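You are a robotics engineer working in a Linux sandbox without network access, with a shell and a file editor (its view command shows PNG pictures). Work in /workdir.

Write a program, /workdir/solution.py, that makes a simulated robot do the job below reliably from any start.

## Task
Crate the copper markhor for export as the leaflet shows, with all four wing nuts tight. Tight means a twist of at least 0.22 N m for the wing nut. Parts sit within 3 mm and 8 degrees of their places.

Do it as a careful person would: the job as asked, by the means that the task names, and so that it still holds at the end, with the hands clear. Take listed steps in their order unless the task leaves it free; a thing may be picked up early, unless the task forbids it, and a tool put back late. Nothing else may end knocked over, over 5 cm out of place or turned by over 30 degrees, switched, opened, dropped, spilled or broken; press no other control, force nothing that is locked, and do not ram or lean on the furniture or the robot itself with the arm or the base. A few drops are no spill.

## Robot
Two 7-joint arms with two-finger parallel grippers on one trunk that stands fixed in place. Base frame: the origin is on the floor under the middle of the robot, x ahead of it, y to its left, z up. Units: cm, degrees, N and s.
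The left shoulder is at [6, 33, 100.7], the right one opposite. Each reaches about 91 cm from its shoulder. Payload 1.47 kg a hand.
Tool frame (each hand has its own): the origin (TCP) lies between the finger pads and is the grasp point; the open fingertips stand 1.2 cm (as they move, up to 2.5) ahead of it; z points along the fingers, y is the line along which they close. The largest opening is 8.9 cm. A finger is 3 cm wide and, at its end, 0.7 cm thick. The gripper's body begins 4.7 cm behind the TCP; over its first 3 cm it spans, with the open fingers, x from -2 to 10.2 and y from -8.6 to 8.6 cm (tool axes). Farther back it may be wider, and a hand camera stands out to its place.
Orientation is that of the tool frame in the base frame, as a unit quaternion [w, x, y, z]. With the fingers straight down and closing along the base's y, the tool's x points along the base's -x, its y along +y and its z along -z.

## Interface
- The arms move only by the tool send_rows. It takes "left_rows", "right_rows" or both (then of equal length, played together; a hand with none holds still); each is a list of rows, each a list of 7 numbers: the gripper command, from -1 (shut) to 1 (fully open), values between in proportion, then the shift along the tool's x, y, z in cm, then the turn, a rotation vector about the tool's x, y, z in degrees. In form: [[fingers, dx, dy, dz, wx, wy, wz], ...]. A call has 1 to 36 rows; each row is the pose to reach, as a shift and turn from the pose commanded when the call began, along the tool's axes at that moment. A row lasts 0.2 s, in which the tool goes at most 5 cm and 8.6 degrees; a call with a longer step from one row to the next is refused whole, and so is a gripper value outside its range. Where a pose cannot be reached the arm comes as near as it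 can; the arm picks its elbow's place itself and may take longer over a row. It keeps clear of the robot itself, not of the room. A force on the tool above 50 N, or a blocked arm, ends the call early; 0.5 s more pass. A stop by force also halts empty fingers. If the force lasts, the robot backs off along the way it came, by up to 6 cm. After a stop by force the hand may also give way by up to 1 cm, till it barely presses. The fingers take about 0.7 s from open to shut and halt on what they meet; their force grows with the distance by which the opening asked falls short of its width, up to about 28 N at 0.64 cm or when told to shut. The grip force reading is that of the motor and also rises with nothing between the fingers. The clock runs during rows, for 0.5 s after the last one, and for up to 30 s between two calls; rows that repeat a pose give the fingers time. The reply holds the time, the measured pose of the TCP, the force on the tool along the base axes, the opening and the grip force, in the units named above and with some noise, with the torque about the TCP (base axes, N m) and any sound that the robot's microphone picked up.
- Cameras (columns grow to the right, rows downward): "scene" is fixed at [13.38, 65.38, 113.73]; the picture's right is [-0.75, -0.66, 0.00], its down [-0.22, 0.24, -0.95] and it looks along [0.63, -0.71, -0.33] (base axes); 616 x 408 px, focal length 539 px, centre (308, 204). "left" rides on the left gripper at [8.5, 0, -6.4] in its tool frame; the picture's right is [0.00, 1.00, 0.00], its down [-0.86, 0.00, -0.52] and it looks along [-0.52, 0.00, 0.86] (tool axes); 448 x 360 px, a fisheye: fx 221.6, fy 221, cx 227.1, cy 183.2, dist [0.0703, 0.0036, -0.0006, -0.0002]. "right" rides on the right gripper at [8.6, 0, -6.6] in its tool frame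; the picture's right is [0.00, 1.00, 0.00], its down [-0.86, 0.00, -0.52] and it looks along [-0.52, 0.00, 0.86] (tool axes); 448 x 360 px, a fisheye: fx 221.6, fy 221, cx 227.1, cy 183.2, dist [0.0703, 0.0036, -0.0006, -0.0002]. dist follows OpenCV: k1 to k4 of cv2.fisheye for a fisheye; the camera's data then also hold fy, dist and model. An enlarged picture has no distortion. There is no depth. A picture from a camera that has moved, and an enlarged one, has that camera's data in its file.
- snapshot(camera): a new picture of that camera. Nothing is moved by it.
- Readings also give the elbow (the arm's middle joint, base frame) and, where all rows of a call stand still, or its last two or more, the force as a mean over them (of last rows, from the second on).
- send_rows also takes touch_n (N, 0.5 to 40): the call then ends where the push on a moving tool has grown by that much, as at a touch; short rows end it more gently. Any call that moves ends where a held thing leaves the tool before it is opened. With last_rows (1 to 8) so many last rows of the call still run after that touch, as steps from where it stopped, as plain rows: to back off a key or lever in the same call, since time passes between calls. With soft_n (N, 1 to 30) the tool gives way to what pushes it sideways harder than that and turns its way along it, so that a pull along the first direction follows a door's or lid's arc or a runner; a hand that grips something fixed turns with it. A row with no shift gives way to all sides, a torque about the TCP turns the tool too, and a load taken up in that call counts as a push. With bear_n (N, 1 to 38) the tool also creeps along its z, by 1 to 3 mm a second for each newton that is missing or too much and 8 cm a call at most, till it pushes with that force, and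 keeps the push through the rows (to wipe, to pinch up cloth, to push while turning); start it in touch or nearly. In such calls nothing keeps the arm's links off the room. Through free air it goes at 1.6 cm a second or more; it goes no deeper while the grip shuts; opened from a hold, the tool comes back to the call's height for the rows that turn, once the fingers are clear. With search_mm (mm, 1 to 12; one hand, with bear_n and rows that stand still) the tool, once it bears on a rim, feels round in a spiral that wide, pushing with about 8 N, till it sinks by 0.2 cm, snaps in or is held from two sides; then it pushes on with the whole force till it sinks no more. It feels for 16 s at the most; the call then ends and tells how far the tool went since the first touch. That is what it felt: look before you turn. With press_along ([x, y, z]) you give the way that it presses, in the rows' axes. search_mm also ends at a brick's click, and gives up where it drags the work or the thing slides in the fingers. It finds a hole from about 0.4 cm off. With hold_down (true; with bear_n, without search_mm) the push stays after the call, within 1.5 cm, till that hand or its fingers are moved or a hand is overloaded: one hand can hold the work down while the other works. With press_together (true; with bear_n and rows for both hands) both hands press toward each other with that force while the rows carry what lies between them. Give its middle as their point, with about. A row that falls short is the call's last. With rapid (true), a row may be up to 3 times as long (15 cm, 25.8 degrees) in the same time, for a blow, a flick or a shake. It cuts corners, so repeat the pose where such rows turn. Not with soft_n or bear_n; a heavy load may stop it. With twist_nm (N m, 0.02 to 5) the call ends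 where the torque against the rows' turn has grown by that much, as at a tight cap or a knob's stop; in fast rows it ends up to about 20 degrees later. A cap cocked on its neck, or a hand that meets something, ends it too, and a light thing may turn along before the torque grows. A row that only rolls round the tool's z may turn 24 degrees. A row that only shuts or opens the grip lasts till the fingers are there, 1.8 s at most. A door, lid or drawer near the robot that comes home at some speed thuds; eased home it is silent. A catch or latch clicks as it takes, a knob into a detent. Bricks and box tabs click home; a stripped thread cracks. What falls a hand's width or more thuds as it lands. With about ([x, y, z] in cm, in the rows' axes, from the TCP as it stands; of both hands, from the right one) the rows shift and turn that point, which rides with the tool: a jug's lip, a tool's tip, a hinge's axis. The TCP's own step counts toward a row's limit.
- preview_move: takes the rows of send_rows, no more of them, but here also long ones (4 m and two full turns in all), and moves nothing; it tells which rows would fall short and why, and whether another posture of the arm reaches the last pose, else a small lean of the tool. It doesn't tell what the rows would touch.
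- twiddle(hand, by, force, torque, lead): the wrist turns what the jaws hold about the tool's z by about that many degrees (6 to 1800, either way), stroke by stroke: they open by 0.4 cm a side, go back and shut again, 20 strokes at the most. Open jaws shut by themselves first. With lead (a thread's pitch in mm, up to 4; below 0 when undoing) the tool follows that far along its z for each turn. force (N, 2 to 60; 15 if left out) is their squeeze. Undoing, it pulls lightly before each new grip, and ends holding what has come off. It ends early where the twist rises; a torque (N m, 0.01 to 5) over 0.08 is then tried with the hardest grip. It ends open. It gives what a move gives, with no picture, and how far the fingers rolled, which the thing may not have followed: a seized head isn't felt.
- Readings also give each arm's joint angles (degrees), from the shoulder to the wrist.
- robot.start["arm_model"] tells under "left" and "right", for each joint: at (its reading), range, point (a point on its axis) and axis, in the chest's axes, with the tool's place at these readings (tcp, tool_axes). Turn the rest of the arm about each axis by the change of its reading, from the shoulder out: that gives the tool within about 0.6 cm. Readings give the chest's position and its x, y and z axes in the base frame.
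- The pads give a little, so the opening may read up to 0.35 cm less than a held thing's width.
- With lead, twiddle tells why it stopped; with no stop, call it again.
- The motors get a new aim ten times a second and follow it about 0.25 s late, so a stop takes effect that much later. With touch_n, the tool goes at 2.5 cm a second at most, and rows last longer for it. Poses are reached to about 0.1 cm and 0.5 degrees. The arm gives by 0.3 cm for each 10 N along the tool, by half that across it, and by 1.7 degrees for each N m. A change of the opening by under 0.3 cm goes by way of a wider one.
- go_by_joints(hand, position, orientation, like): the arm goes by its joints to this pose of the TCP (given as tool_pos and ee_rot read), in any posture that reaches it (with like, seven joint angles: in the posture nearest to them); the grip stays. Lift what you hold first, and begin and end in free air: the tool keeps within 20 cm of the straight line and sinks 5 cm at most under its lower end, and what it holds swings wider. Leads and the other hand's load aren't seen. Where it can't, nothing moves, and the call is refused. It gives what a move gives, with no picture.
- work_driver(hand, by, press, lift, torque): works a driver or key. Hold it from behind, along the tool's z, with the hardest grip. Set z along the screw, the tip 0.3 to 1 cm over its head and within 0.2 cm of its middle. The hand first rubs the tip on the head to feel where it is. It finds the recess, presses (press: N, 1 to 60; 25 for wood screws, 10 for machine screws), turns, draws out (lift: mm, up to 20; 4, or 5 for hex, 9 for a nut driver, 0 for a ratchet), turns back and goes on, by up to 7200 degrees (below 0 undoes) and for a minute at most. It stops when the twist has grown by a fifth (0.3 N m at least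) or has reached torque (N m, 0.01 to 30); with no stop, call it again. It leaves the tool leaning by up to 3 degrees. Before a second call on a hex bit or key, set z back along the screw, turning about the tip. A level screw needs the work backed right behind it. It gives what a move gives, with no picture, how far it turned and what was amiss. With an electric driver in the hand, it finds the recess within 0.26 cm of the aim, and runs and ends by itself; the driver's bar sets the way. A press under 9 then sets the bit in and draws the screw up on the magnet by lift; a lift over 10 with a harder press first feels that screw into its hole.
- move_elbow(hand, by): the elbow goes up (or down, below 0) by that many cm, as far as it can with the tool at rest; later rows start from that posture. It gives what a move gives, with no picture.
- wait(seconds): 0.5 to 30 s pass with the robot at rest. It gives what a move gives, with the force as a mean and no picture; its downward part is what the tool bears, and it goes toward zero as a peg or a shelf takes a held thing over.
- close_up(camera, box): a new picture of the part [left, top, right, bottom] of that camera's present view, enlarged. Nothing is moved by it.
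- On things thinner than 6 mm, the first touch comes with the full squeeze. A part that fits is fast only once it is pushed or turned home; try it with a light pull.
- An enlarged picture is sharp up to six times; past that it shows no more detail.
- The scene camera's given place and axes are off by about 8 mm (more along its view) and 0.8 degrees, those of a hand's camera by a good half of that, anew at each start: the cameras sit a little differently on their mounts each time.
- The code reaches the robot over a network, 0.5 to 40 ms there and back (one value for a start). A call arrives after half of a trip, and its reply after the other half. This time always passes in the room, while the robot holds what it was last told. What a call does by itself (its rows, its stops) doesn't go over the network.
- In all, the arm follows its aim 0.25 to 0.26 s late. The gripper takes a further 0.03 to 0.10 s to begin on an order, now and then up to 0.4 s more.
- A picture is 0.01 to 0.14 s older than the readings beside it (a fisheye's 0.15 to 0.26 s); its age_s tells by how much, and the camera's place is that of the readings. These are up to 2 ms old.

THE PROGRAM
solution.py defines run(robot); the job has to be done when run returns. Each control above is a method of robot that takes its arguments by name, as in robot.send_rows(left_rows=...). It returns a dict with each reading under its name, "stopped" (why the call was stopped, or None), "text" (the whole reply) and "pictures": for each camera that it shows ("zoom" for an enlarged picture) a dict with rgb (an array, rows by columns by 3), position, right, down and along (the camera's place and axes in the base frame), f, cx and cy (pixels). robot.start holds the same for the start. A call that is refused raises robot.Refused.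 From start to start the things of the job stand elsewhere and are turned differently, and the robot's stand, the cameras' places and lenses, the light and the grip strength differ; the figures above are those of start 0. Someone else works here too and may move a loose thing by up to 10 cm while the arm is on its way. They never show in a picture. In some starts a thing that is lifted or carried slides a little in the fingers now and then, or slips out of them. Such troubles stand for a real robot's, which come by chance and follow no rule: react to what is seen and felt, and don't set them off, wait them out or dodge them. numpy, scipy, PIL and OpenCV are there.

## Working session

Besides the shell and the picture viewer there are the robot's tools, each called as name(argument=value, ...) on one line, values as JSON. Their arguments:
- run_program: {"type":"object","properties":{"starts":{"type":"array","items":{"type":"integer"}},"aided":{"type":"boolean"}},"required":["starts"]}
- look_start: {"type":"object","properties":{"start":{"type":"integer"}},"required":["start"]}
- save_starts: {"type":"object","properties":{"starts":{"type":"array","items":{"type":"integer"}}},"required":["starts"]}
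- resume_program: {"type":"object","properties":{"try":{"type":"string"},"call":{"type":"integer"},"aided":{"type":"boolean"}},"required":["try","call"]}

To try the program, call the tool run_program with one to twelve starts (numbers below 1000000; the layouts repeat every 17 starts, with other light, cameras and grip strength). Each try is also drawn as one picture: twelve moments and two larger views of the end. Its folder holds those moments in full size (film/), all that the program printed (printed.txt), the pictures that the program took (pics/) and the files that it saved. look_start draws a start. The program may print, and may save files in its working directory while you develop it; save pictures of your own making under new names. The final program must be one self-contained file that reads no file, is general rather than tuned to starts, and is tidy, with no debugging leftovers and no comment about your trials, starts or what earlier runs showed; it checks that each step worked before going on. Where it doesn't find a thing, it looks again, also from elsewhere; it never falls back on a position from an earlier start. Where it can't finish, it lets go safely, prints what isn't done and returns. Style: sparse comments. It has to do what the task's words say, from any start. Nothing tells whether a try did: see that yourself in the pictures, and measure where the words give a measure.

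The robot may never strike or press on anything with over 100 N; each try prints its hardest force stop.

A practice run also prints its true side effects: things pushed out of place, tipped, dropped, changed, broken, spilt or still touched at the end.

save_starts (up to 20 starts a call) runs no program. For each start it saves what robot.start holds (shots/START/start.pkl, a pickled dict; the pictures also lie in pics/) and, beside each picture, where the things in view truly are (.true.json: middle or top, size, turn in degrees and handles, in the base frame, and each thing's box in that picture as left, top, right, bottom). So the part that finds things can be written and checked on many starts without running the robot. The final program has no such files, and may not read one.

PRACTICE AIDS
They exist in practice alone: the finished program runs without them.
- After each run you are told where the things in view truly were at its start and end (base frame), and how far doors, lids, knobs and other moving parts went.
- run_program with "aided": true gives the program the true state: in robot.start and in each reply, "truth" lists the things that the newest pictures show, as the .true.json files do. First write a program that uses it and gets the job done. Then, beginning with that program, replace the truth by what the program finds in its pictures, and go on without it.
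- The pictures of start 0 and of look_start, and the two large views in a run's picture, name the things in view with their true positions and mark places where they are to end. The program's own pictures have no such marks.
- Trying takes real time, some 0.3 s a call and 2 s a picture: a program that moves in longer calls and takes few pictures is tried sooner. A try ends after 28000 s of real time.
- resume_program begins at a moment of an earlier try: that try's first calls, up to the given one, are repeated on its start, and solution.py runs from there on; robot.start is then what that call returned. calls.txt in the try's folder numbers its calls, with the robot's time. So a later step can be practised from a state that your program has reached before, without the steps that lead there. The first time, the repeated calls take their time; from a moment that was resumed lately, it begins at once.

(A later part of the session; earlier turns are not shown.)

View /workdir/tmp/a.png

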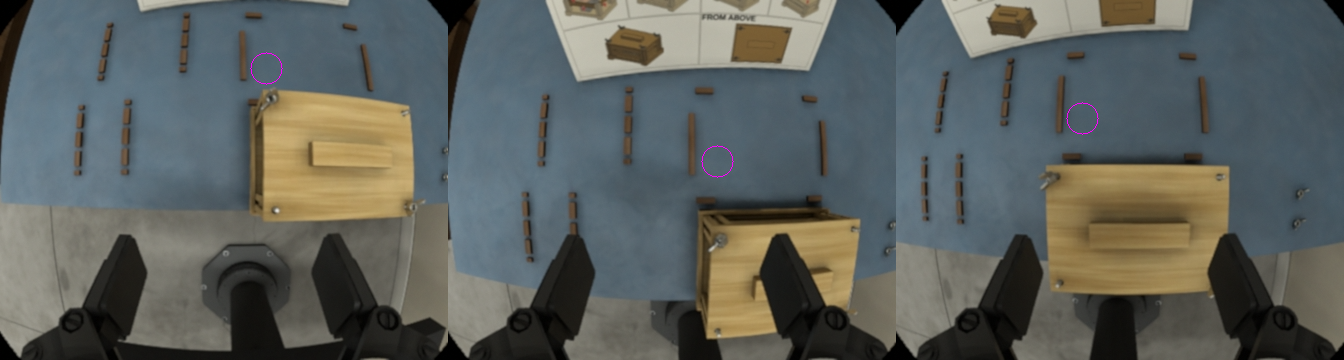

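```bash
cd /workdir && ls && wc -l src/*.py && cat build.sh && cat src/a_geom.py src/b_parts.py
```

```text
__pycache__
build.sh
dev0.py
dv.py
ed.py
lint.py
m_base.py
m_cal.py
m_carve.py
m_limbs.py
m_mark.py
m_parts.py
mont.py
nuts.py
off.py
pics
rep.sh
runs
shots
solution.py
src
src_026
start0
t_find.py
t_heap.py
t_lid.py
t_lie.py
t_nut.py
t_reach.py
t_z.py
tmp
tx.py
vis0.py
  207 src/a_geom.py
  101 src/b_parts.py
  162 src/c_vision.py
   82 src/d_find.py
  250 src/e_arm.py
  308 src/f_bench.py
  323 src/g_hands.py
  330 src/h_job.py
    8 src/i_run.py
   29 src/x_drop.py
   16 src/x_survey.py
   66 src/z_dev.py
 1882 total
#!/bin/bash
# dev build: ./build.sh 'python body of run'
cd /workdir
cat src/[a-h]_*.py src/z_dev.py > solution.py
echo "def run(robot):" >> solution.py
echo "$1" | sed 's/^/    /' >> solution.py
python3 lint.py
"""Crates the markhor: foam bed, markhor, posts, two tiers of slats, lid, wing nuts.

Lengths are in cm, angles in degrees; poses are 4x4 matrices in the base frame.
"""
import copy
import itertools
from collections import namedtuple

import cv2
import numpy as np
from scipy.ndimage import maximum_filter1d
from scipy.spatial import cKDTree
from scipy.spatial.transform import Rotation


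class Trouble(Exception):
    """A step did not work."""


class Impasse(Exception):
    """The job cannot go on."""


# ---------------------------------------------------------------- geometry

def pose(at=(0, 0, 0), turn=(0, 0, 0)):
    T = np.eye(4)
    T[:3, :3] = Rotation.from_rotvec(np.radians(turn)).as_matrix()
    T[:3, 3] = at
    return T


def flat(x=0, y=0, z=0, yaw=0):
    return pose((x, y, z), (0, 0, yaw))


def pointing(azimuth, tilt=0, lean=0):
    """Fingers down, camera toward the azimuth; tilted toward the camera and leant along the jaws."""
    return flat(yaw=azimuth) @ pose(turn=(0, -tilt, 0)) @ pose(turn=(180 + lean, 0, 0))


def inverse(T):
    return np.linalg.inv(T)


def apply(T, points):
    return np.asarray(points, float) @ T[:3, :3].T + T[:3, 3]


def moved(T, by):
    return pose(by) @ T


def lifted(T, dz):
    return moved(T, (0, 0, dz))


def turn_of(T):
    return np.degrees(Rotation.from_matrix(T[:3, :3]).as_rotvec())


def yaw_of(T):
    return np.degrees(np.arctan2(T[1, 0], T[0, 0]))


def tilt_of(T):
    return np.degrees(np.arccos(np.clip(T[2, 2], -1, 1)))


def wrap(angle, period=360):
    return (angle + period / 2) % period - period / 2


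def sine(angle):
    return np.sin(np.radians(angle))


def norm(v):
    return np.linalg.norm(v, axis=-1)


def unit(v):
    return v / np.maximum(norm(v), 1e-12)[..., None]


def apart(A, B):
    return norm(A[:3, 3] - B[:3, 3])


def as_boxes(rows):
    return np.sort(np.array(rows, float).reshape(-1, 3, 2), axis=2)


def corners_of(boxes):
    return np.array([corner for box in boxes for corner in itertools.product(*box)])


def depth_in(points, boxes):
    """How deep each point lies in the boxes; negative outside."""
    if not len(boxes):
        return np.full(len(points), -99.0)
    out = np.maximum(boxes[None, :, :, 0] - points[:, None], points[:, None] - boxes[None, :, :, 1])
    return -(norm(np.maximum(out, 0)) + np.minimum(out.max(2), 0)).min(1)


def hidden(points, eye, boxes):
    if not len(boxes):
        return np.zeros(len(points), bool)
    way = eye - points
    way = np.where(abs(way) < 1e-9, 1e-9, way)[:, None]
    a = (boxes[None, :, :, 0] - points[:, None]) / way
    b = (boxes[None, :, :, 1] - points[:, None]) / way
    enter, leave = np.minimum(a, b).max(2), np.maximum(a, b).min(2)
    return ((leave > enter) & (leave > 0) & (enter < 1)).any(1)


def along(a, b, step):
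    a, b = np.array(a, float), np.array(b, float)
    n = max(1, int(norm(b[:3] - a[:3]) / step))
    return a + (b - a) * ((np.arange(n) + 0.5) / n)[:, None]


def points_in(box):
    spans = [along([low], [high], 0.8)[:, 0] for low, high in box]
    return np.array(list(itertools.product(*spans)))


class Shape:
    """A part as boxes, level rings (x, y, z, radius), lines and round limbs (two such rings)."""

    def __init__(self, boxes=(), rings=(), lines=(), limbs=(), cover=(), step=0.3, period=180, height=0, colour=None):
        """It looks the same when turned by the period and, if it has a height, when upside down."""
        self.colour = colour
        flips = [np.eye(4)] + [pose((0, 0, height), (180, 0, 0))] * bool(height)
        self.turns = [flip @ flat(yaw=yaw) for flip in flips for yaw in range(0, 360, period)]
        self.boxes = as_boxes(list(boxes) + list(cover))
        rows = [row for box in as_boxes(boxes) for row in self.box_edges(box, step)]
        for x, y, z, r in rings:
            for a in np.linspace(0, 2 * np.pi, 16, endpoint=False):
                rows.append([x + r * np.cos(a), y + r * np.sin(a), z, -np.sin(a), np.cos(a), 0, 0, 0, 0.02])
        for a, b in lines:
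            rows += [[*p, *unit(np.subtract(b, a)), 0, 0, 0.02] for p in along(a, b, step)]
        self.edges = np.array(rows).reshape(-1, 9)
        self.balls = np.array([[*p, *unit(np.subtract(b, a)[:3]), k] for k, (a, b) in enumerate(limbs)
                               for p in along(a, b, step)]).reshape(-1, 8)
        self.inner = np.concatenate([self.balls[:, :3], *map(points_in, self.boxes)])
        self.finish()

    def finish(self):
        self.hull = np.r_[np.c_[self.edges[::2, :3], np.zeros(len(self.edges[::2]))], self.balls[:, :4]]
        body = np.r_[self.edges[:, :3], self.balls[:, :3], corners_of(self.boxes).reshape(-1, 3)]
        self.bounds = np.array([body.min(0), body.max(0)])
        self.corners = corners_of([self.bounds.T])
        self.middle = self.bounds.mean(0)

    def joined(self, other, T, seen=True):
        """With another shape added, at a pose that is square to the axes; unless seen it only hides."""
        whole = copy.copy(self)
        corners = apply(T, other.boxes.transpose(0, 2, 1)).transpose(0, 2, 1)
        whole.boxes = np.r_[self.boxes, np.sort(corners, axis=2)]
        if seen:
            edges = other.edges.reshape(-1, 3, 3) @ T[:3, :3].T
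            edges[:, 0] += T[:3, 3]
            whole.edges = np.r_[self.edges, edges.reshape(-1, 9)]
        whole.finish()
        return whole

    def resting(self, turn, floor=0):
        """The pose in which it lies turned so, over the origin and with its lowest point on the floor."""
        T = pose(turn=turn)
        T[:3, 3] = -apply(T, self.middle)
        return lifted(T, floor - apply(T, self.corners)[:, 2].min())

    def gap(self, points, axes=3):
        """How far the points are from the shape; with two axes, as seen from above."""
        to_balls = norm(points[:, None, :axes] - self.balls[:, :axes]) - self.balls[:, 3]
        return np.minimum(-depth_in(points[:, :axes], self.boxes[:, :axes]), to_balls.min(1, initial=99))

    def misfit(self, T, goal):
        """How far the pose is from the goal: along x and y, in height at the worst corner, and in angle."""
        off = min((inverse(goal) @ T @ turn for turn in self.turns), key=lambda D: norm(turn_of(D)))
        shifts = apply(off, self.corners) - self.corners
        return abs(np.r_[shifts.mean(0)[:2], abs(shifts[:, 2]).max(), norm(turn_of(off))])

    def box_edges(self, box, step):
        axes = np.eye(3)
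        for i, j, k in (0, 1, 2), (1, 2, 0), (2, 0, 1):
            for sj, sk in itertools.product((0, 1), repeat=2):
                base = axes[j] * box[j, sj] + axes[k] * box[k, sk]
                points = along(base + axes[i] * box[i, 0], base + axes[i] * box[i, 1], step)
                u, v = 0.02 * axes[j] * (2 * sj - 1), 0.02 * axes[k] * (2 * sk - 1)
                sharp = np.all([depth_in(points + d, self.boxes) < 0 for d in (u - v, v - u, u + v)], 0)
                yield from ([*p, *axes[i], *(u + v)] for p in points[sharp])

    def outline(self, eye):
        """Points and directions of the edges seen from the eye."""
        edges = self.edges[~hidden(self.edges[:, :3] + self.edges[:, 6:], eye, self.boxes), :6]
        if len(self.balls):
            centre, radius, axis, limb = np.split(self.balls, [3, 4, 7], axis=1)
            side = radius * unit(np.cross(eye - centre, axis))
            rim, axis, limb = np.r_[centre + side, centre - side], np.r_[axis, -axis], np.r_[limb, limb]
            off = norm(np.cross(centre[None] - rim[:, None], unit(eye - rim)[:, None]))
            covered = ((off < radius.T - 0.02) & (limb != limb[:len(centre)].T)).any(1)
            edges = np.r_[edges, np.c_[rim, axis][~covered & ~hidden(rim, eye, self.boxes)]]
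        return edges[:, :3], edges[:, 3:]


# ---------------------------------------------------------------- the kit

ROD_X, ROD_Y, ROD_TOP = 6.35, 9.34, 11.73
FLOOR, RIM, TIER = 2.2, 2.8, 3.7
LID_SEAT, LID_THICK = FLOOR + 2 * TIER, 0.9
LID_TOP = LID_SEAT + LID_THICK
SIGNS = (-1, 1)
CORNERS = [(i * ROD_X, j * ROD_Y) for i in SIGNS for j in SIGNS]


def copper(rgb):
    red = (rgb[..., 0] - rgb[..., 1]) / (rgb[..., 0] + rgb[..., 1] + 20)
    return np.clip(np.maximum((red - 0.02) / 0.18, (rgb[..., 0] + rgb[..., 2] - 370) / 40), 0, 1)


def wood(rgb):
    return np.clip((rgb[..., 1] - rgb[..., 2]) / (rgb[..., 1] + rgb[..., 2] + 20) / 0.1, 0, 1)


def grey(rgb):
    return np.clip(2 - np.ptp(rgb, axis=-1) / (rgb.sum(-1) + 60) / 0.06, 0, 1)


def slat_shape(half):
    tabs = [[i * half, i * (half - 1.54), -0.29, 0.29, 0, TIER] for i in SIGNS]
    return Shape([[-half, half, -0.29, 0.29, 0.52, TIER - 0.52], *tabs], height=TIER, colour=wood)


def pallet_shape():
    a, b, wall = 8.19, 11.17, 0.47
    rim = [box for i in SIGNS for box in ([i * a, i * (a - wall), -b, b, FLOOR, RIM],
                                          [-a, a, i * b, i * (b - wall), FLOOR, RIM])]
    return Shape(rim, rings=[(x, y, ROD_TOP, 0.19) for x, y in CORNERS],
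                 limbs=[((x, y, 3, 0.29), (x, y, ROD_TOP - 0.3, 0.29)) for x, y in CORNERS],
                 cover=[[-a, a, -b, b, 0, FLOOR]], step=0.5, colour=wood)


def markhor_shape():
    chains = [
        [(-2.41, 2.38, 0, 1.26), (-0.45, 2.65, -0.12, 1.13), (0.92, 2.45, -0.11, 1.32)],
        [(1.56, 1.32, 0.09, 0.75), (2.04, 0.33, 0, 0.64), (2.32, -0.59, -0.06, 0.65)],
        [(2.29, -0.78, -0.08, 0.78), (2.97, -0.72, -0.22, 0.59), (3.88, -0.47, -0.2, 0.31)],
        [(2.41, 3.21, -0.19, 0.39), (2.8, 2.16, -0.25, 0.45), (3.0, 1.17, -0.23, 0.54), (3.09, 0.19, -0.2, 0.52)],
        [(2.0, 2.7, -0.1, 0.6), (2.3, 1.5, -0.1, 0.7), (2.6, 0.3, -0.1, 0.6)],
        [(-2.59, 3.0, -0.04, 0.69), (-2.93, 2.11, -0.04, 0.73)],
        [(-3.39, 1.79, 0.09, 0.31), (-4.14, 1.1, 0.11, 0.1)],
        [(1.25, 3.61, 0.58, 0.46), (1.04, 5.43, 0.57, 0.23), (0.78, 6.72, 0.56, 0.19), (0.99, 7.44, 0.52, 0.21)],
        [(1.6, 3.61, -0.89, 0.43), (2.17, 5.44, -1.08, 0.23), (2.16, 6.85, -1.12, 0.19), (2.34, 7.45, -1.05, 0.2)],
        [(-2.03, 3.47, 0.69, 0.67), (-1.92, 4.17, 0.72, 0.47), (-2.67, 5.36, 0.75, 0.22), (-2.16, 7.45, 0.68, 0.19)],
        [(-2.42, 3.31, -0.72, 0.57), (-2.49, 4.21, -0.74, 0.43), (-3.49, 5.25, -0.74, 0.23), (-3.0, 7.39, -0.85, 0.2)],
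        [(2.16, -1.67, 0.16, 0.24), (1.71, -4.13, 1.15, 0.24), (1.0, -7.03, 2.72, 0.05)],
        [(2.2, -1.61, -0.34, 0.25), (1.57, -4.05, -1.18, 0.22), (0.8, -7.15, -2.51, 0.07)]]
    return Shape(limbs=[pair for chain in chains for pair in zip(chain, chain[1:])],
                 step=0.25, period=360, colour=copper)


def nut_shape():
    wing = (0.95, 0.08), (1.68, 1.1), (1.58, 1.76), (1.15, 1.76), (0.7, 0.93)
    lines = [((i * xa, j * 0.13, za), (i * xb, j * 0.13, zb)) for i in SIGNS for j in SIGNS
             for (xa, za), (xb, zb) in zip(wing, wing[1:])]
    plates = [[i * a, i * b, -0.11, 0.11, low, high] for i in SIGNS
              for a, b, low, high in ((0.6, 1.1, 0.35, 0.85), (0.9, 1.4, 0.75, 1.25), (1.15, 1.58, 1.0, 1.7))]
    return Shape(rings=[(0, 0, 0.86, 0.62), (0, 0, 0.86, 0.4)], lines=lines, step=0.1,
                 cover=[[-0.45, 0.45, -0.45, 0.45, 0, 0.8], *plates], colour=grey)


SHAPES = {
    "pallet": pallet_shape(),
    "foam": Shape([[-5.37, 5.37, -2.78, 2.78, 0, 1.95],
                   *[[i * 5.37, i * 4.73, -2.78, 2.78, 0, 3.26] for i in SIGNS]], colour=grey),
    "markhor": markhor_shape(),
    "post": Shape([[-0.68, 0.68, -0.68, 0.68, 0, 7.4],
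                   *[[i * 0.38, i * 1.28, j * 0.38, j * 1.28, 0, 7.4] for i in SIGNS for j in SIGNS]],
                  rings=[(0, 0, 7.4, 0.36), (0, 0, -0.03, 0.36)], step=0.25, period=90, height=7.4, colour=wood),
    "long slat": slat_shape(8.6),
    "short slat": slat_shape(5.6),
    "lid": Shape([[-10.66, 10.66, -7.67, 7.67, 0, LID_THICK], [-5.3, 5.3, -1.36, 1.36, 0, 2.4]],
                 rings=[(y, x, LID_THICK, 0.37) for x, y in CORNERS], step=0.5, colour=wood),
    "wing nut": nut_shape(),
}
ROD = Shape(rings=[(0, 0, ROD_TOP, 0.19), (0, 0, LID_TOP, 0.37)], step=0.1,
            limbs=[((0, 0, LID_TOP, 0.29), (0, 0, ROD_TOP - 0.3, 0.29))])


class Thing:
    def __init__(self, kind, T, strayed=False):
        self.kind, self.pose, self.strayed = kind, T, strayed
        self.shape, self.place = SHAPES[kind], None

    @property
    def middle(self):
        return apply(self.pose, self.shape.middle)

    @property
    def upright(self):
        return min(tilt_of(self.pose @ turn) for turn in self.shape.turns) < 15

    def gap(self, points, axes=3):
        return self.shape.gap(apply(inverse(self.pose), points), axes)
```

```bash
cd /workdir && cat src/c_vision.py src/d_find.py
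```

```text
# ---------------------------------------------------------------- pictures

class View:
    """One picture. The camera's mounting error is kept apart, as it is learnt later."""

    def __init__(self, picture, camera, screens):
        self.camera, self.screens = camera, screens
        self.image = cv2.GaussianBlur(picture["rgb"].astype(np.float32), (0, 0), 0.8)
        self.given = camera_pose(picture)
        self.focal = np.array([picture["f"], picture.get("fy", picture["f"])])
        self.centre = np.array([picture["cx"], picture["cy"]]) - 0.5
        self.dist = picture.get("dist")

    @property
    def pose(self):
        return self.given @ self.camera.error

    @property
    def eye(self):
        return self.pose[:3, 3]

    def pixels(self, points, place=None):
        C = apply(inverse(self.pose if place is None else place), points)
        if self.dist is None:
            return C[..., :2] / np.maximum(C[..., 2:], 1e-3) * self.focal + self.centre
        angle = np.arctan2(norm(C[..., :2]), C[..., 2])
        bent = angle * np.polyval([*self.dist[::-1], 1], angle ** 2)
        return unit(C[..., :2]) * bent[..., None] * self.focal + self.centre

    def shows(self, points, screens=(), border=4):
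        uv = self.pixels(points)
        seen = ((uv > border) & (uv < np.array(self.image.shape[1::-1]) - 1 - border)).all(1)
        for boxes, T in [*self.screens, *screens]:
            back = inverse(T)
            seen[seen] = ~hidden(apply(back, points[seen]), apply(back, self.eye), boxes)
        return seen

    def sample(self, uv):
        uv = uv.astype(np.float32)
        rgb = cv2.remap(self.image, uv[..., 0], uv[..., 1], cv2.INTER_LINEAR, borderMode=cv2.BORDER_REPLICATE)
        return rgb * self.camera.gain

    def purity(self, shape, T, screens):
        """How much of the shape's inside has its colour."""
        points = apply(T, shape.inner)
        points = points[self.shows(points, screens)]
        return shape.colour(self.sample(self.pixels(points)[None])).mean() if len(points) else 0.5

    def match(self, shape, T, reach, screens):
        """Pairs the visible outline with the nearest clear colour steps across it."""
        local, ways = shape.outline(apply(inverse(T), self.eye))
        points = apply(T, local)
        uv = self.pixels(points)
        ways = (self.pixels(apply(T, local + 0.01 * ways)) - uv) / 0.01
        scale = self.focal[0] / norm(points - self.eye)
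        keep = self.shows(points, screens) & (norm(ways) > 0.3 * scale)
        if keep.sum() < 3:
            return None
        local, uv, ways, scale = local[keep], uv[keep], unit(ways[keep]), scale[keep]
        normal = ways[:, ::-1] * [-1, 1]
        span = max(reach * np.median(scale), 2)
        steps = np.arange(-int(span) - 3, int(span) + 4)
        across = uv[:, None] + steps[:, None] * normal[:, None]
        profile = sum(self.sample(across + k * ways[:, None]) for k in (-2, 0, 2)) / 3
        if shape.colour is copper:
            profile = 100 * copper(profile)
            slope = np.maximum(profile[:, 2:] - profile[:, :-2], 0) / 2
        else:
            slope = norm(profile[:, 2:] - profile[:, :-2]) / 2
        a, b, c = slope[:, :-2], slope[:, 1:-1], slope[:, 2:]
        offset = steps[2:-2] + 0.5 * (a - c) / np.minimum(a - 2 * b + c, -1e-6)
        peak = np.where((b >= a) & (b > c) & (abs(offset) < span), b, 0)
        expected = 0
        if reach > 0.2:
            expected, span = best_shift(b / (b + 12), uv, normal, span)[:, None], max(span / 4, 2)
        peak *= abs(offset - expected) < span
        best = np.arange(len(uv)), np.argmax(np.sqrt(peak) * np.exp(-((offset - expected) / span) ** 2), 1)
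        weight = np.where(peak[best] > 2, np.minimum(peak[best] / 10, 1), 0)
        return local, uv + normal * np.where(weight > 0, offset[best], 0)[:, None], normal, scale, weight


def best_shift(strength, uv, normal, span):
    """The slide, turn and growth in the picture that lays most of the outline on edges, as offsets across it."""
    arm = uv - uv.mean(0)
    arm /= norm(arm).max()
    modes = np.c_[normal, (arm[:, ::-1] * [-1, 1] * normal).sum(1), (arm * normal).sum(1)]
    slides, turns = np.linspace(-span, span, 2 * min(int(span), 9) + 1), np.linspace(-0.6, 0.6, 7) * span
    motions = np.stack(np.meshgrid(slides, slides, turns, turns), -1).reshape(-1, 4).astype(np.float32)
    strength = cv2.blur(strength, (int(span / 8) | 1, 1))
    middle = strength.shape[1] // 2
    some = np.arange(0, len(uv), len(uv) // 150 + 1)
    index = np.clip((motions @ modes[some].T.astype(np.float32) + (middle + 0.5)).astype(np.int32), 0, 2 * middle)
    votes = strength[some, index].mean(1) * (1 - 0.05 * (norm(motions) / span) ** 2)
    return modes @ motions[votes.argmax()]


def camera_pose(picture):
    U, _, V = np.linalg.svd(np.array([picture[k] for k in ("right", "down", "along")], float).T)
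    T = pose(picture["position"])
    T[:3, :3] = U @ V
    return T


def fit(shape, T, views, slack, reach=0.5, screens=(), mount=(0,) * 6):
    """Lays the shape's edges on the pictures, from T on, within the slack (its own axes).

    Gives the pose and, for each picture that shows enough, the share of the outline that was found.
    With mount, the slack of the camera's place, the camera's error is put right as well.
    """
    slack = np.r_[slack, mount].astype(float)
    free = np.flatnonzero(slack > 0.01)
    x = np.zeros(12)
    camera = views[0].camera
    error = camera.error
    for span in [reach, *(r for r in (0.6, 0.3) if r < reach), 0.16, 0.12, 0.1]:
        pairs = [(v, v.match(shape, T @ pose(x[:3], x[3:6]), span, screens)) for v in views]
        pairs = [(v, m) for v, m in pairs if m]
        weight = np.concatenate([m[4] for _, m in pairs] + [[]])
        if np.count_nonzero(weight) < 10:
            camera.error = error
            return T, np.zeros(1)

        def misses(x):
            camera.error = error @ pose(x[6:9], x[9:])
            now = T @ pose(x[:3], x[3:6])
            return np.concatenate([((v.pixels(apply(now, local)) - uv) * normal).sum(1) / scale
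                                   for v, (local, uv, normal, scale, _) in pairs])

        start = misses(x)
        J = np.stack([(misses(x + 1e-3 * np.eye(12)[i]) - start) / 1e-3 for i in free], 1)
        step = np.zeros(len(free))
        for k in range(12):
            miss = start + J @ step
            spread = max(2.2 * np.median(abs(miss[weight > 0])), 0.025, 2 * span * 0.6 ** k)
            w = weight / (1 + (miss / spread) ** 2) ** 2 / 0.1 ** 2
            step = -np.linalg.solve(J.T @ (J * w[:, None]) + np.diag(slack[free] ** -2),
                                    J.T @ (w * start) + x[free] / slack[free] ** 2)
        x[free] += step
        miss = misses(x)
    close = np.maximum(0.07, 0.7 / np.concatenate([m[3] for _, m in pairs]))
    counts = [len(m[0]) for _, m in pairs]
    hits = np.split((abs(miss) < close) & (weight > 0), np.cumsum(counts)[:-1])
    return T @ pose(x[:3], x[3:6]), np.array([h.mean() for h in hits if len(h) > max(counts) / 5])


def refit(shape, T, views, slack, enough, screens=(), others=()):
    """Fits from T, and while too little is found from other poses; gives the best, and its share."""
    dice = np.random.default_rng(0)
    jolts = (dice.normal(0, slack) * min(k / 2, 2) for k in range(8))
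    best, shares = fit(shape, T, views, slack, 0.6, screens)
    note("   shares", shares)  #D
    share = np.sqrt(shares.min() * shares.max())
    for start in [*others, *(T @ pose(jolt[:3], jolt[3:]) for jolt in jolts)]:
        if share > enough:
            break
        start, _ = fit(shape, start, views, 2 * np.array(slack), 1.3, screens)
        found, shares = fit(shape, start, views, slack, 0.4, screens)
        if np.sqrt(shares.min() * shares.max()) > share + 0.05:
            best, share = found, np.sqrt(shares.min() * shares.max())
    return best, share


class Chart:
    """Several views laid flat on level planes, where edges at that height coincide."""

    def __init__(self, views, middle, half, cell=0.15):
        self.views, self.cell, self.layers = views, cell, {}
        axes = [np.arange(m - h, m + h, cell) for m, h in zip(middle, half)]
        self.grid = np.stack(np.meshgrid(*axes, indexing="ij"), -1)

    def layer(self, z):
        """Edge strength in twelve directions, and each view's colours and coverage."""
        if z not in self.layers:
            size = self.grid.shape[1::-1]
            coarse = np.insert(cv2.resize(self.grid, None, fx=0.25, fy=0.25), 2, z, axis=2)
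            edges, colours, seen = 0, [], []
            for view in self.views:
                shown = view.shows(coarse.reshape(-1, 3)).reshape(coarse.shape[:2])
                seen.append(cv2.resize(shown.astype(np.float32), size))
                colours.append(view.sample(cv2.resize(view.pixels(coarse), size)))
                gx, gy = (cv2.Sobel(np.log(colours[-1] + 25), -1, k, 1 - k) / 8 / self.cell for k in (0, 1))
                xx, xy, yy = (gx * gx).sum(2), (gx * gy).sum(2), (gy * gy).sum(2)
                a = np.radians(np.arange(0, 180, 15, dtype=np.float32))[:, None, None]
                power = np.sin(a) ** 2 * xx - np.sin(2 * a) * xy + np.cos(a) ** 2 * yy
                edges = edges + seen[-1] * np.maximum(2 * power - xx - yy, 0) / (xx + yy + 0.6)
            self.layers[z] = edges / np.maximum(sum(seen), 1.3), colours, seen
        return self.layers[z]

    def colour(self, z, test):
        _, colours, seen = self.layer(z)
        return sum(test(c) * s for c, s in zip(colours, seen)) / np.maximum(sum(seen), 1)

    def gather(self, image, points):
        half = int(abs(points).max() / self.cell) + 1
        kernel = np.zeros((2 * half + 1,) * 2, np.float32)
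        np.add.at(kernel, tuple(np.round(points / self.cell).astype(int).T + half), 1)
        return cv2.filter2D(image, -1, kernel, borderType=cv2.BORDER_CONSTANT)

    def scores(self, kind, rest, yaws):
        """For each yaw, a map of how well the kind's upper edges and colour fit there."""
        shape = SHAPES[kind]
        eye = apply(inverse(rest), rest[:3, 3] + [0, 0, 99])
        if shape.colour is copper:
            body, rim = shape.balls[abs(shape.balls[:, 2]) < 1.2, :3], 1.25 * shape.outline(eye)[0]
            red = self.colour(rest[2, 3], copper)
            for yaw in yaws:
                yield sum(weight * self.gather(red, apply(flat(yaw=yaw) @ rest, points)[:, :2]) / len(points)
                          for weight, points in ((1, body), (-0.3, rim)))
            return
        edges = shape.edges[~hidden(shape.edges[:, :3] + shape.edges[:, 6:], eye, shape.boxes)]
        points, ways, out = apply(rest, edges[:, :3]), edges[:, 3:6] @ rest[:3, :3].T, edges[:, 6:] @ rest[:3, :3].T
        top = (out[:, 2] > -0.001) & (abs(ways[:, 2]) < 0.5) & (points[:, 2] < rest[2, 3] + 9)
        points, ways, out = points[top], ways[top], out[top]
        levels = np.round(points[:, 2] * 4) / 4
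        main = levels == max(set(levels), key=list(levels).count)
        colour = self.colour(levels[main][0], shape.colour)
        for yaw in yaws:
            turned, inner = (apply(flat(yaw=yaw), p)[:, :2] for p in (points, (points - 12 * out)[main]))
            bins = np.round((np.degrees(np.arctan2(ways[:, 1], ways[:, 0])) + yaw) / 15).astype(int) % 12
            score = sum(self.gather(self.layer(z)[0][b], turned[(levels == z) & (bins == b)])
                        for z, b in set(zip(levels, bins)))
            yield score / len(points) * self.gather(colour, inner) / len(inner)

    def candidates(self, kind, rest, count):
        """The likeliest poses of the kind: the rest pose, turned about the upright and shifted."""
        shape = SHAPES[kind]
        extent = abs(apply(rest, shape.corners)[:, :2]).max(0)
        period = next(yaw for yaw in (90, 180, 360) for turn in shape.turns
                      if np.allclose(flat(yaw=yaw) @ rest, rest @ turn, atol=0.05))
        yaws = np.linspace(0, period, int(period / min(170 * self.cell / norm(extent), 15)), endpoint=False)
        best, turn = np.zeros(self.grid.shape[:2], np.float32), np.zeros(self.grid.shape[:2])
        for yaw, score in zip(yaws, self.scores(kind, rest, yaws)):
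            turn[score > best] = yaw
            best = np.maximum(best, score)
        found = []
        for _ in range(count):
            cell = np.unravel_index(best.argmax(), best.shape)
            T = flat(*self.grid[cell], 0, turn[cell])
            found.append((float(best[cell]), T @ rest))
            near = abs((self.grid - self.grid[cell]) @ T[:2, :2]) < np.maximum(extent, 0.9)
            best[near.all(2)] = 0
        return found
```

```bash
cd /workdir && cat src/e_arm.py
```

```text
# ---------------------------------------------------------------- the robot

OPEN = 8.88
ARM_SPAN, WRIST_BACK, WRIST_ASIDE = 64.88, 24.7, 7.6


def fingertip(width):
    """How far the fingertips stand ahead of the TCP."""
    return 2.5 - 5.5 * (1 - np.sqrt(1 - ((width / 2 - 0.82) / 5.5) ** 2))


def gripper_boxes(width, margin=0.0):
    """The gripper in its tool frame, grown by the margin everywhere but between the pads."""
    w, tip = width / 2 + 1.3 * margin, fingertip(width)
    rows = [[-2.5, 2.5, -5.2, 5.2, -14, -4.7], [-3.7, 3.7, -4.8, 4.8, -24, -9], [-5.8, -3, -1.5, 1.5, -12, -7.5]]
    for i in SIGNS:
        rows += [[-1.5, 1.5, i * w, i * (w + 0.7), tip - 5, tip],
                 [-1.1, 1.1, i * w, i * (w + 1.35), tip - 5, tip - 1.3],
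                 [-1.6, 1.6, i * w, i * (w + 1.6), tip - 7, tip - 3.9],
                 [-0.9, 0.9, i * w, i * (w + 3.2), tip - 7, tip - 4.7],
                 [-0.9, 0.9, i * w, i * (5.2 + 0.8 * w), tip - 9.5, tip - 5.7]]
    return as_boxes(rows) + [-margin, margin]


def hand_boxes(width):
    """The gripper with its camera."""
    return np.r_[gripper_boxes(width), as_boxes([[7.3, 10.6, -1.7, 1.7, -10.5, -6], [3, 8, -0.8, 0.8, -13, -8.3]])]


class Camera:
    def __init__(self, arm):
        self.arm, self.rig, self.name = arm, arm.rig, arm.side
        self.error, self.gain = np.eye(4), np.ones(3, np.float32)
        self.wide = View(self.rig.robot.start["pictures"][self.name], self, [])
        self.mount = inverse(arm.pose) @ self.wide.given

    def take(self, points=None):
        """A picture, enlarged around the points."""
        box = None
        if points is not None:
            size = np.array(self.wide.image.shape[1::-1])
            uv = np.clip(self.wide.pixels(points, self.arm.pose @ self.mount @ self.error), 0, size)
            side = np.clip(np.ptp(uv, axis=0).max() + 16, 70, None)
            if side < 270:
                corner = np.clip((uv.min(0) + uv.max(0) - side) / 2, 0, size - side)
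                box = [int(v) for v in (*corner, *(corner + side))]
        reply = self.rig.robot.close_up(camera=self.name, box=box) if box else self.rig.robot.snapshot(camera=self.name)
        screens = [(gripper_boxes(arm.width, 0.2), arm.pose) for arm in self.rig.arms.values()]
        view = View(reply["pictures"]["zoom" if box else self.name], self, screens)
        view.given = moved(view.given, self.arm.offset)
        return view


class Arm:
    def __init__(self, rig, side):
        self.rig, self.side, self.grip, self.offset = rig, side, 1.0, np.zeros(3)
        self.sign = 1 if side == "left" else -1
        self.held = self.clasp = self.hold = None
        self.model = rig.reading["arm_model"][side]
        self.chest = pose(rig.reading["chest position"])
        self.chest[:3, :3] = np.array(rig.reading["chest axes"]).T
        self.shoulder = apply(self.chest, self.model["point"][1])
        self.camera = Camera(self)

    def read(self, name):
        return np.array(self.rig.reading[f"{self.side}_{name}"], float)

    @property
    def pose(self):
        T = pose(self.read("tool_pos") + self.offset)
        T[:3, :3] = Rotation.from_quat(np.roll(self.read("ee_rot"), -1)).as_matrix()
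        return T

    @property
    def width(self):
        return float(self.read("gripper_width"))

    @property
    def load(self):
        """The pose of the thing that is held."""
        return self.pose @ inverse(self.hold)

    def bearing(self, point):
        return np.degrees(np.arctan2(point[1] - self.shoulder[1], point[0] - self.shoulder[0]))

    def roll(self, T):
        return wrap(yaw_of(T) - self.bearing(T[:3, 3]))

    def spare(self, T):
        """How much reach is left at this pose of the tool."""
        way = T[:3, 3] - WRIST_BACK * T[:3, 2] - self.shoulder
        ahead = way @ T[:3, 2]
        return ARM_SPAN - np.hypot(ahead, norm(way - ahead * T[:3, 2]) - WRIST_ASIDE)

    def can_take(self, T, rise):
        """Whether the hand can work at this pose and rise from it."""
        spares = self.spare(T), self.spare(lifted(T, rise))
        return tilt_of(T) > 117 and abs(self.roll(T)) < 150 and min(spares) > 0.8 and max(spares) < 32

    def posture(self, goal):
        """Joint angles for the pose, with the elbow up and the arm untwisted."""
        M = self.model
        goal = inverse(self.chest) @ goal
        facing = np.degrees(np.arctan2(goal[1, 3] - M["point"][1][1], goal[0, 3] - M["point"][1][0]))
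        q = np.array([-self.sign * facing, 30, 0, 90, 0, 55, self.sign * wrap(yaw_of(goal) - facing)])
        for it in range(60):
            T, axes, points = np.eye(4), [], []
            for axis, point, angle in zip(unit(np.array(M["axis"])), np.array(M["point"]), q - M["at"]):
                axes.append(T[:3, :3] @ axis)
                points.append(apply(T, point))
                T = T @ pose(point, axis * angle) @ pose(-point)
            T = T @ pose(M["tcp"])
            T[:3, :3] = T[:3, :3] @ np.array(M["tool_axes"]).T
            miss = np.r_[goal[:3, 3] - T[:3, 3], 20 * np.radians(turn_of(goal @ inverse(T)))]
            J = np.r_[np.cross(axes, T[:3, 3] - np.array(points)).T, 20 * np.array(axes).T]
            K = J.T @ np.linalg.inv(J @ J.T + 0.5 * np.eye(6))
            untwist = -np.radians(q) * [0, 0, 0.3, 0, 0.1, 0, 0] * (it < 45)
            step = K @ miss + untwist - K @ J @ untwist
            q = q + np.degrees(step * min(1, 0.3 / max(abs(step).max(), 1e-9)))
        return q

    def reachable(self, T, spare=0.8):
        while self.spare(T) < spare:
            T = moved(T, unit(self.shoulder - T[:3, 3]) * [0.3, 0.3, 0])
        return T

    def between(self, A, B, shifted, turned):
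        """A pose on the way from A to B, rolled the way round that the wrist allows."""
        yaw = self.roll(B) - self.roll(A) + self.bearing(B[:3, 3]) - self.bearing(A[:3, 3])
        rest = turn_of(inverse(flat(yaw=yaw) @ A) @ B)
        T = flat(yaw=yaw * turned) @ A @ pose(turn=rest * turned)
        T[:3, 3] = A[:3, 3] + (B - A)[:3, 3] * shifted
        return T

    def send(self, rows, **options):
        return self.rig.call("send_rows", **{f"{self.side}_rows": rows}, **options)

    def follow(self, way, speed=4.0, still=0, **options):
        """Moves through poses that lie close together, with a soft start and end; tells if it was stopped."""
        way = [self.pose, *way]
        steps = [inverse(A) @ B for A, B in zip(way, way[1:])]
        effort = np.cumsum([0] + [max(norm(S[:3, 3]), norm(turn_of(S)) / 2) / speed + 1e-6 for S in steps])
        calls = int(effort[-1] / min(22, 80 / speed)) + 1
        count = int(1.5 * effort[-1] / calls) + 1
        t = np.arange(1, count + 1) / count
        for call in range(calls):
            back, rows = inverse(self.pose), []
            for at in np.interp((call + t * t * (3 - 2 * t)) / calls * effort[-1], effort, range(len(way))):
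                k = min(int(at), len(steps) - 1)
                S = back @ way[k] @ pose(steps[k][:3, 3] * (at - k), turn_of(steps[k]) * (at - k))
                rows.append([self.grip, *S[:3, 3].tolist(), *turn_of(S).tolist()])
            if self.send(rows + rows[-1:] * still, **options):
                return True
        return False

    def go(self, goal, speed=4.0, **options):
        now = self.pose
        return self.follow([self.between(now, goal, s, s) for s in np.linspace(0.05, 1, 20)], speed, **options)

    def arrived(self, goal):
        if apart(self.pose, goal) > 1 or norm(turn_of(inverse(goal) @ self.pose)) > 4:
            raise Trouble(f"the {self.side} arm did not get where it was sent")

    def travel(self, goal, speed=4.0):
        self.go(goal, speed)
        self.arrived(goal)

    def push(self, goal, force):
        """Moves gently till something resists twice over; gives the distance that is left."""
        way = unit((self.pose - goal)[:3, 3])
        for _ in range(6):
            before = self.pose
            if not self.go(goal, 2, touch_n=force) or apart(self.pose, before) < 0.6 or apart(self.pose, goal) < 0.6:
                break
        return (self.pose - goal)[:3, 3] @ way

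    def feel_in(self, force, search):
        """Feels round for the way down; tells whether the tool sank."""
        before = self.pose
        self.send([[self.grip] + [0] * 6] * 3, bear_n=force, search_mm=search, press_along=(-before[2, :3]).tolist())
        note("felt", (self.pose - before)[:3, 3], self.read("contact_force"))  #D
        return self.pose[2, 3] < before[2, 3] - 0.2

    def spin(self, angle, step, **options):
        """Rolls the tool about its own axis; tells if it was stopped."""
        count = int(np.ceil(abs(angle) / step))
        return self.send([[self.grip, 0, 0, 0, 0, 0, angle * (k + 1) / count] for k in range(count)], **options)

    def twist(self):
        """The torque that resists a clockwise turn, as the mean of a few readings."""
        readings = [self.read("wrist_torque")[2]]
        for _ in range(2):
            self.rig.rest()
            readings.append(self.read("wrist_torque")[2])
        return np.mean(readings)

    def swing(self, goal):
        """A move by the joints, through free air."""
        quat = np.roll(Rotation.from_matrix(goal[:3, :3]).as_quat(), 1)
        try:
            self.rig.call("go_by_joints", hand=self.side, position=goal[:3, 3].tolist(),
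                          orientation=quat.tolist(), like=self.posture(goal).tolist())
        except Trouble:
            self.go(goal)
        self.arrived(goal)

    def settle(self, goal, point=(0, 0, 0), within=0.04):
        """Small corrections till the point, which rides with the tool, is where the goal has it."""
        for _ in range(5):
            if norm((apply(self.pose, point) - apply(goal, point))[:2]) < within and apart(self.pose, goal) < 0.3:
                break
            self.go(goal, 1.5, still=1)

    def jaws(self, width):
        """Sets the opening; 0 grips."""
        grip = float(np.clip(2 * width / OPEN - 1, -1, 1))
        if grip != self.grip:
            self.grip, self.held = grip, None
            self.send([[grip, 0, 0, 0, 0, 0, 0]])

    def viewpoint(self, point, distance, azimuth, tilt=31, lean=0):
        """The tool pose from which the hand's camera looks at the point."""
        T = pointing(azimuth, tilt, lean)
        return moved(T, np.array(point) - apply(T @ self.camera.mount, (0, 0, distance)))


class Rig:
    def __init__(self, robot):
        self.robot, self.reading = robot, robot.start
        self.arms = {side: Arm(self, side) for side in ("left", "right")}

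    def call(self, name, **arguments):
        try:
            self.reading = getattr(self.robot, name)(**arguments)
        except self.robot.Refused as refusal:
            raise Trouble(f"a move was refused ({refusal})") from None
        stopped = self.reading["stopped"]
        for arm in self.arms.values():
            if arm.held and arm.width < 0.15:
                thing, arm.held = arm.held, None
                thing.pose = arm.load
                raise Trouble(f"the {thing.kind} slipped out of the {arm.side} hand")
        if stopped and "left the tool" in stopped:
            raise Trouble("something slipped out of a hand")
        return stopped

    def rest(self):
        self.call("wait", seconds=0.5)
```

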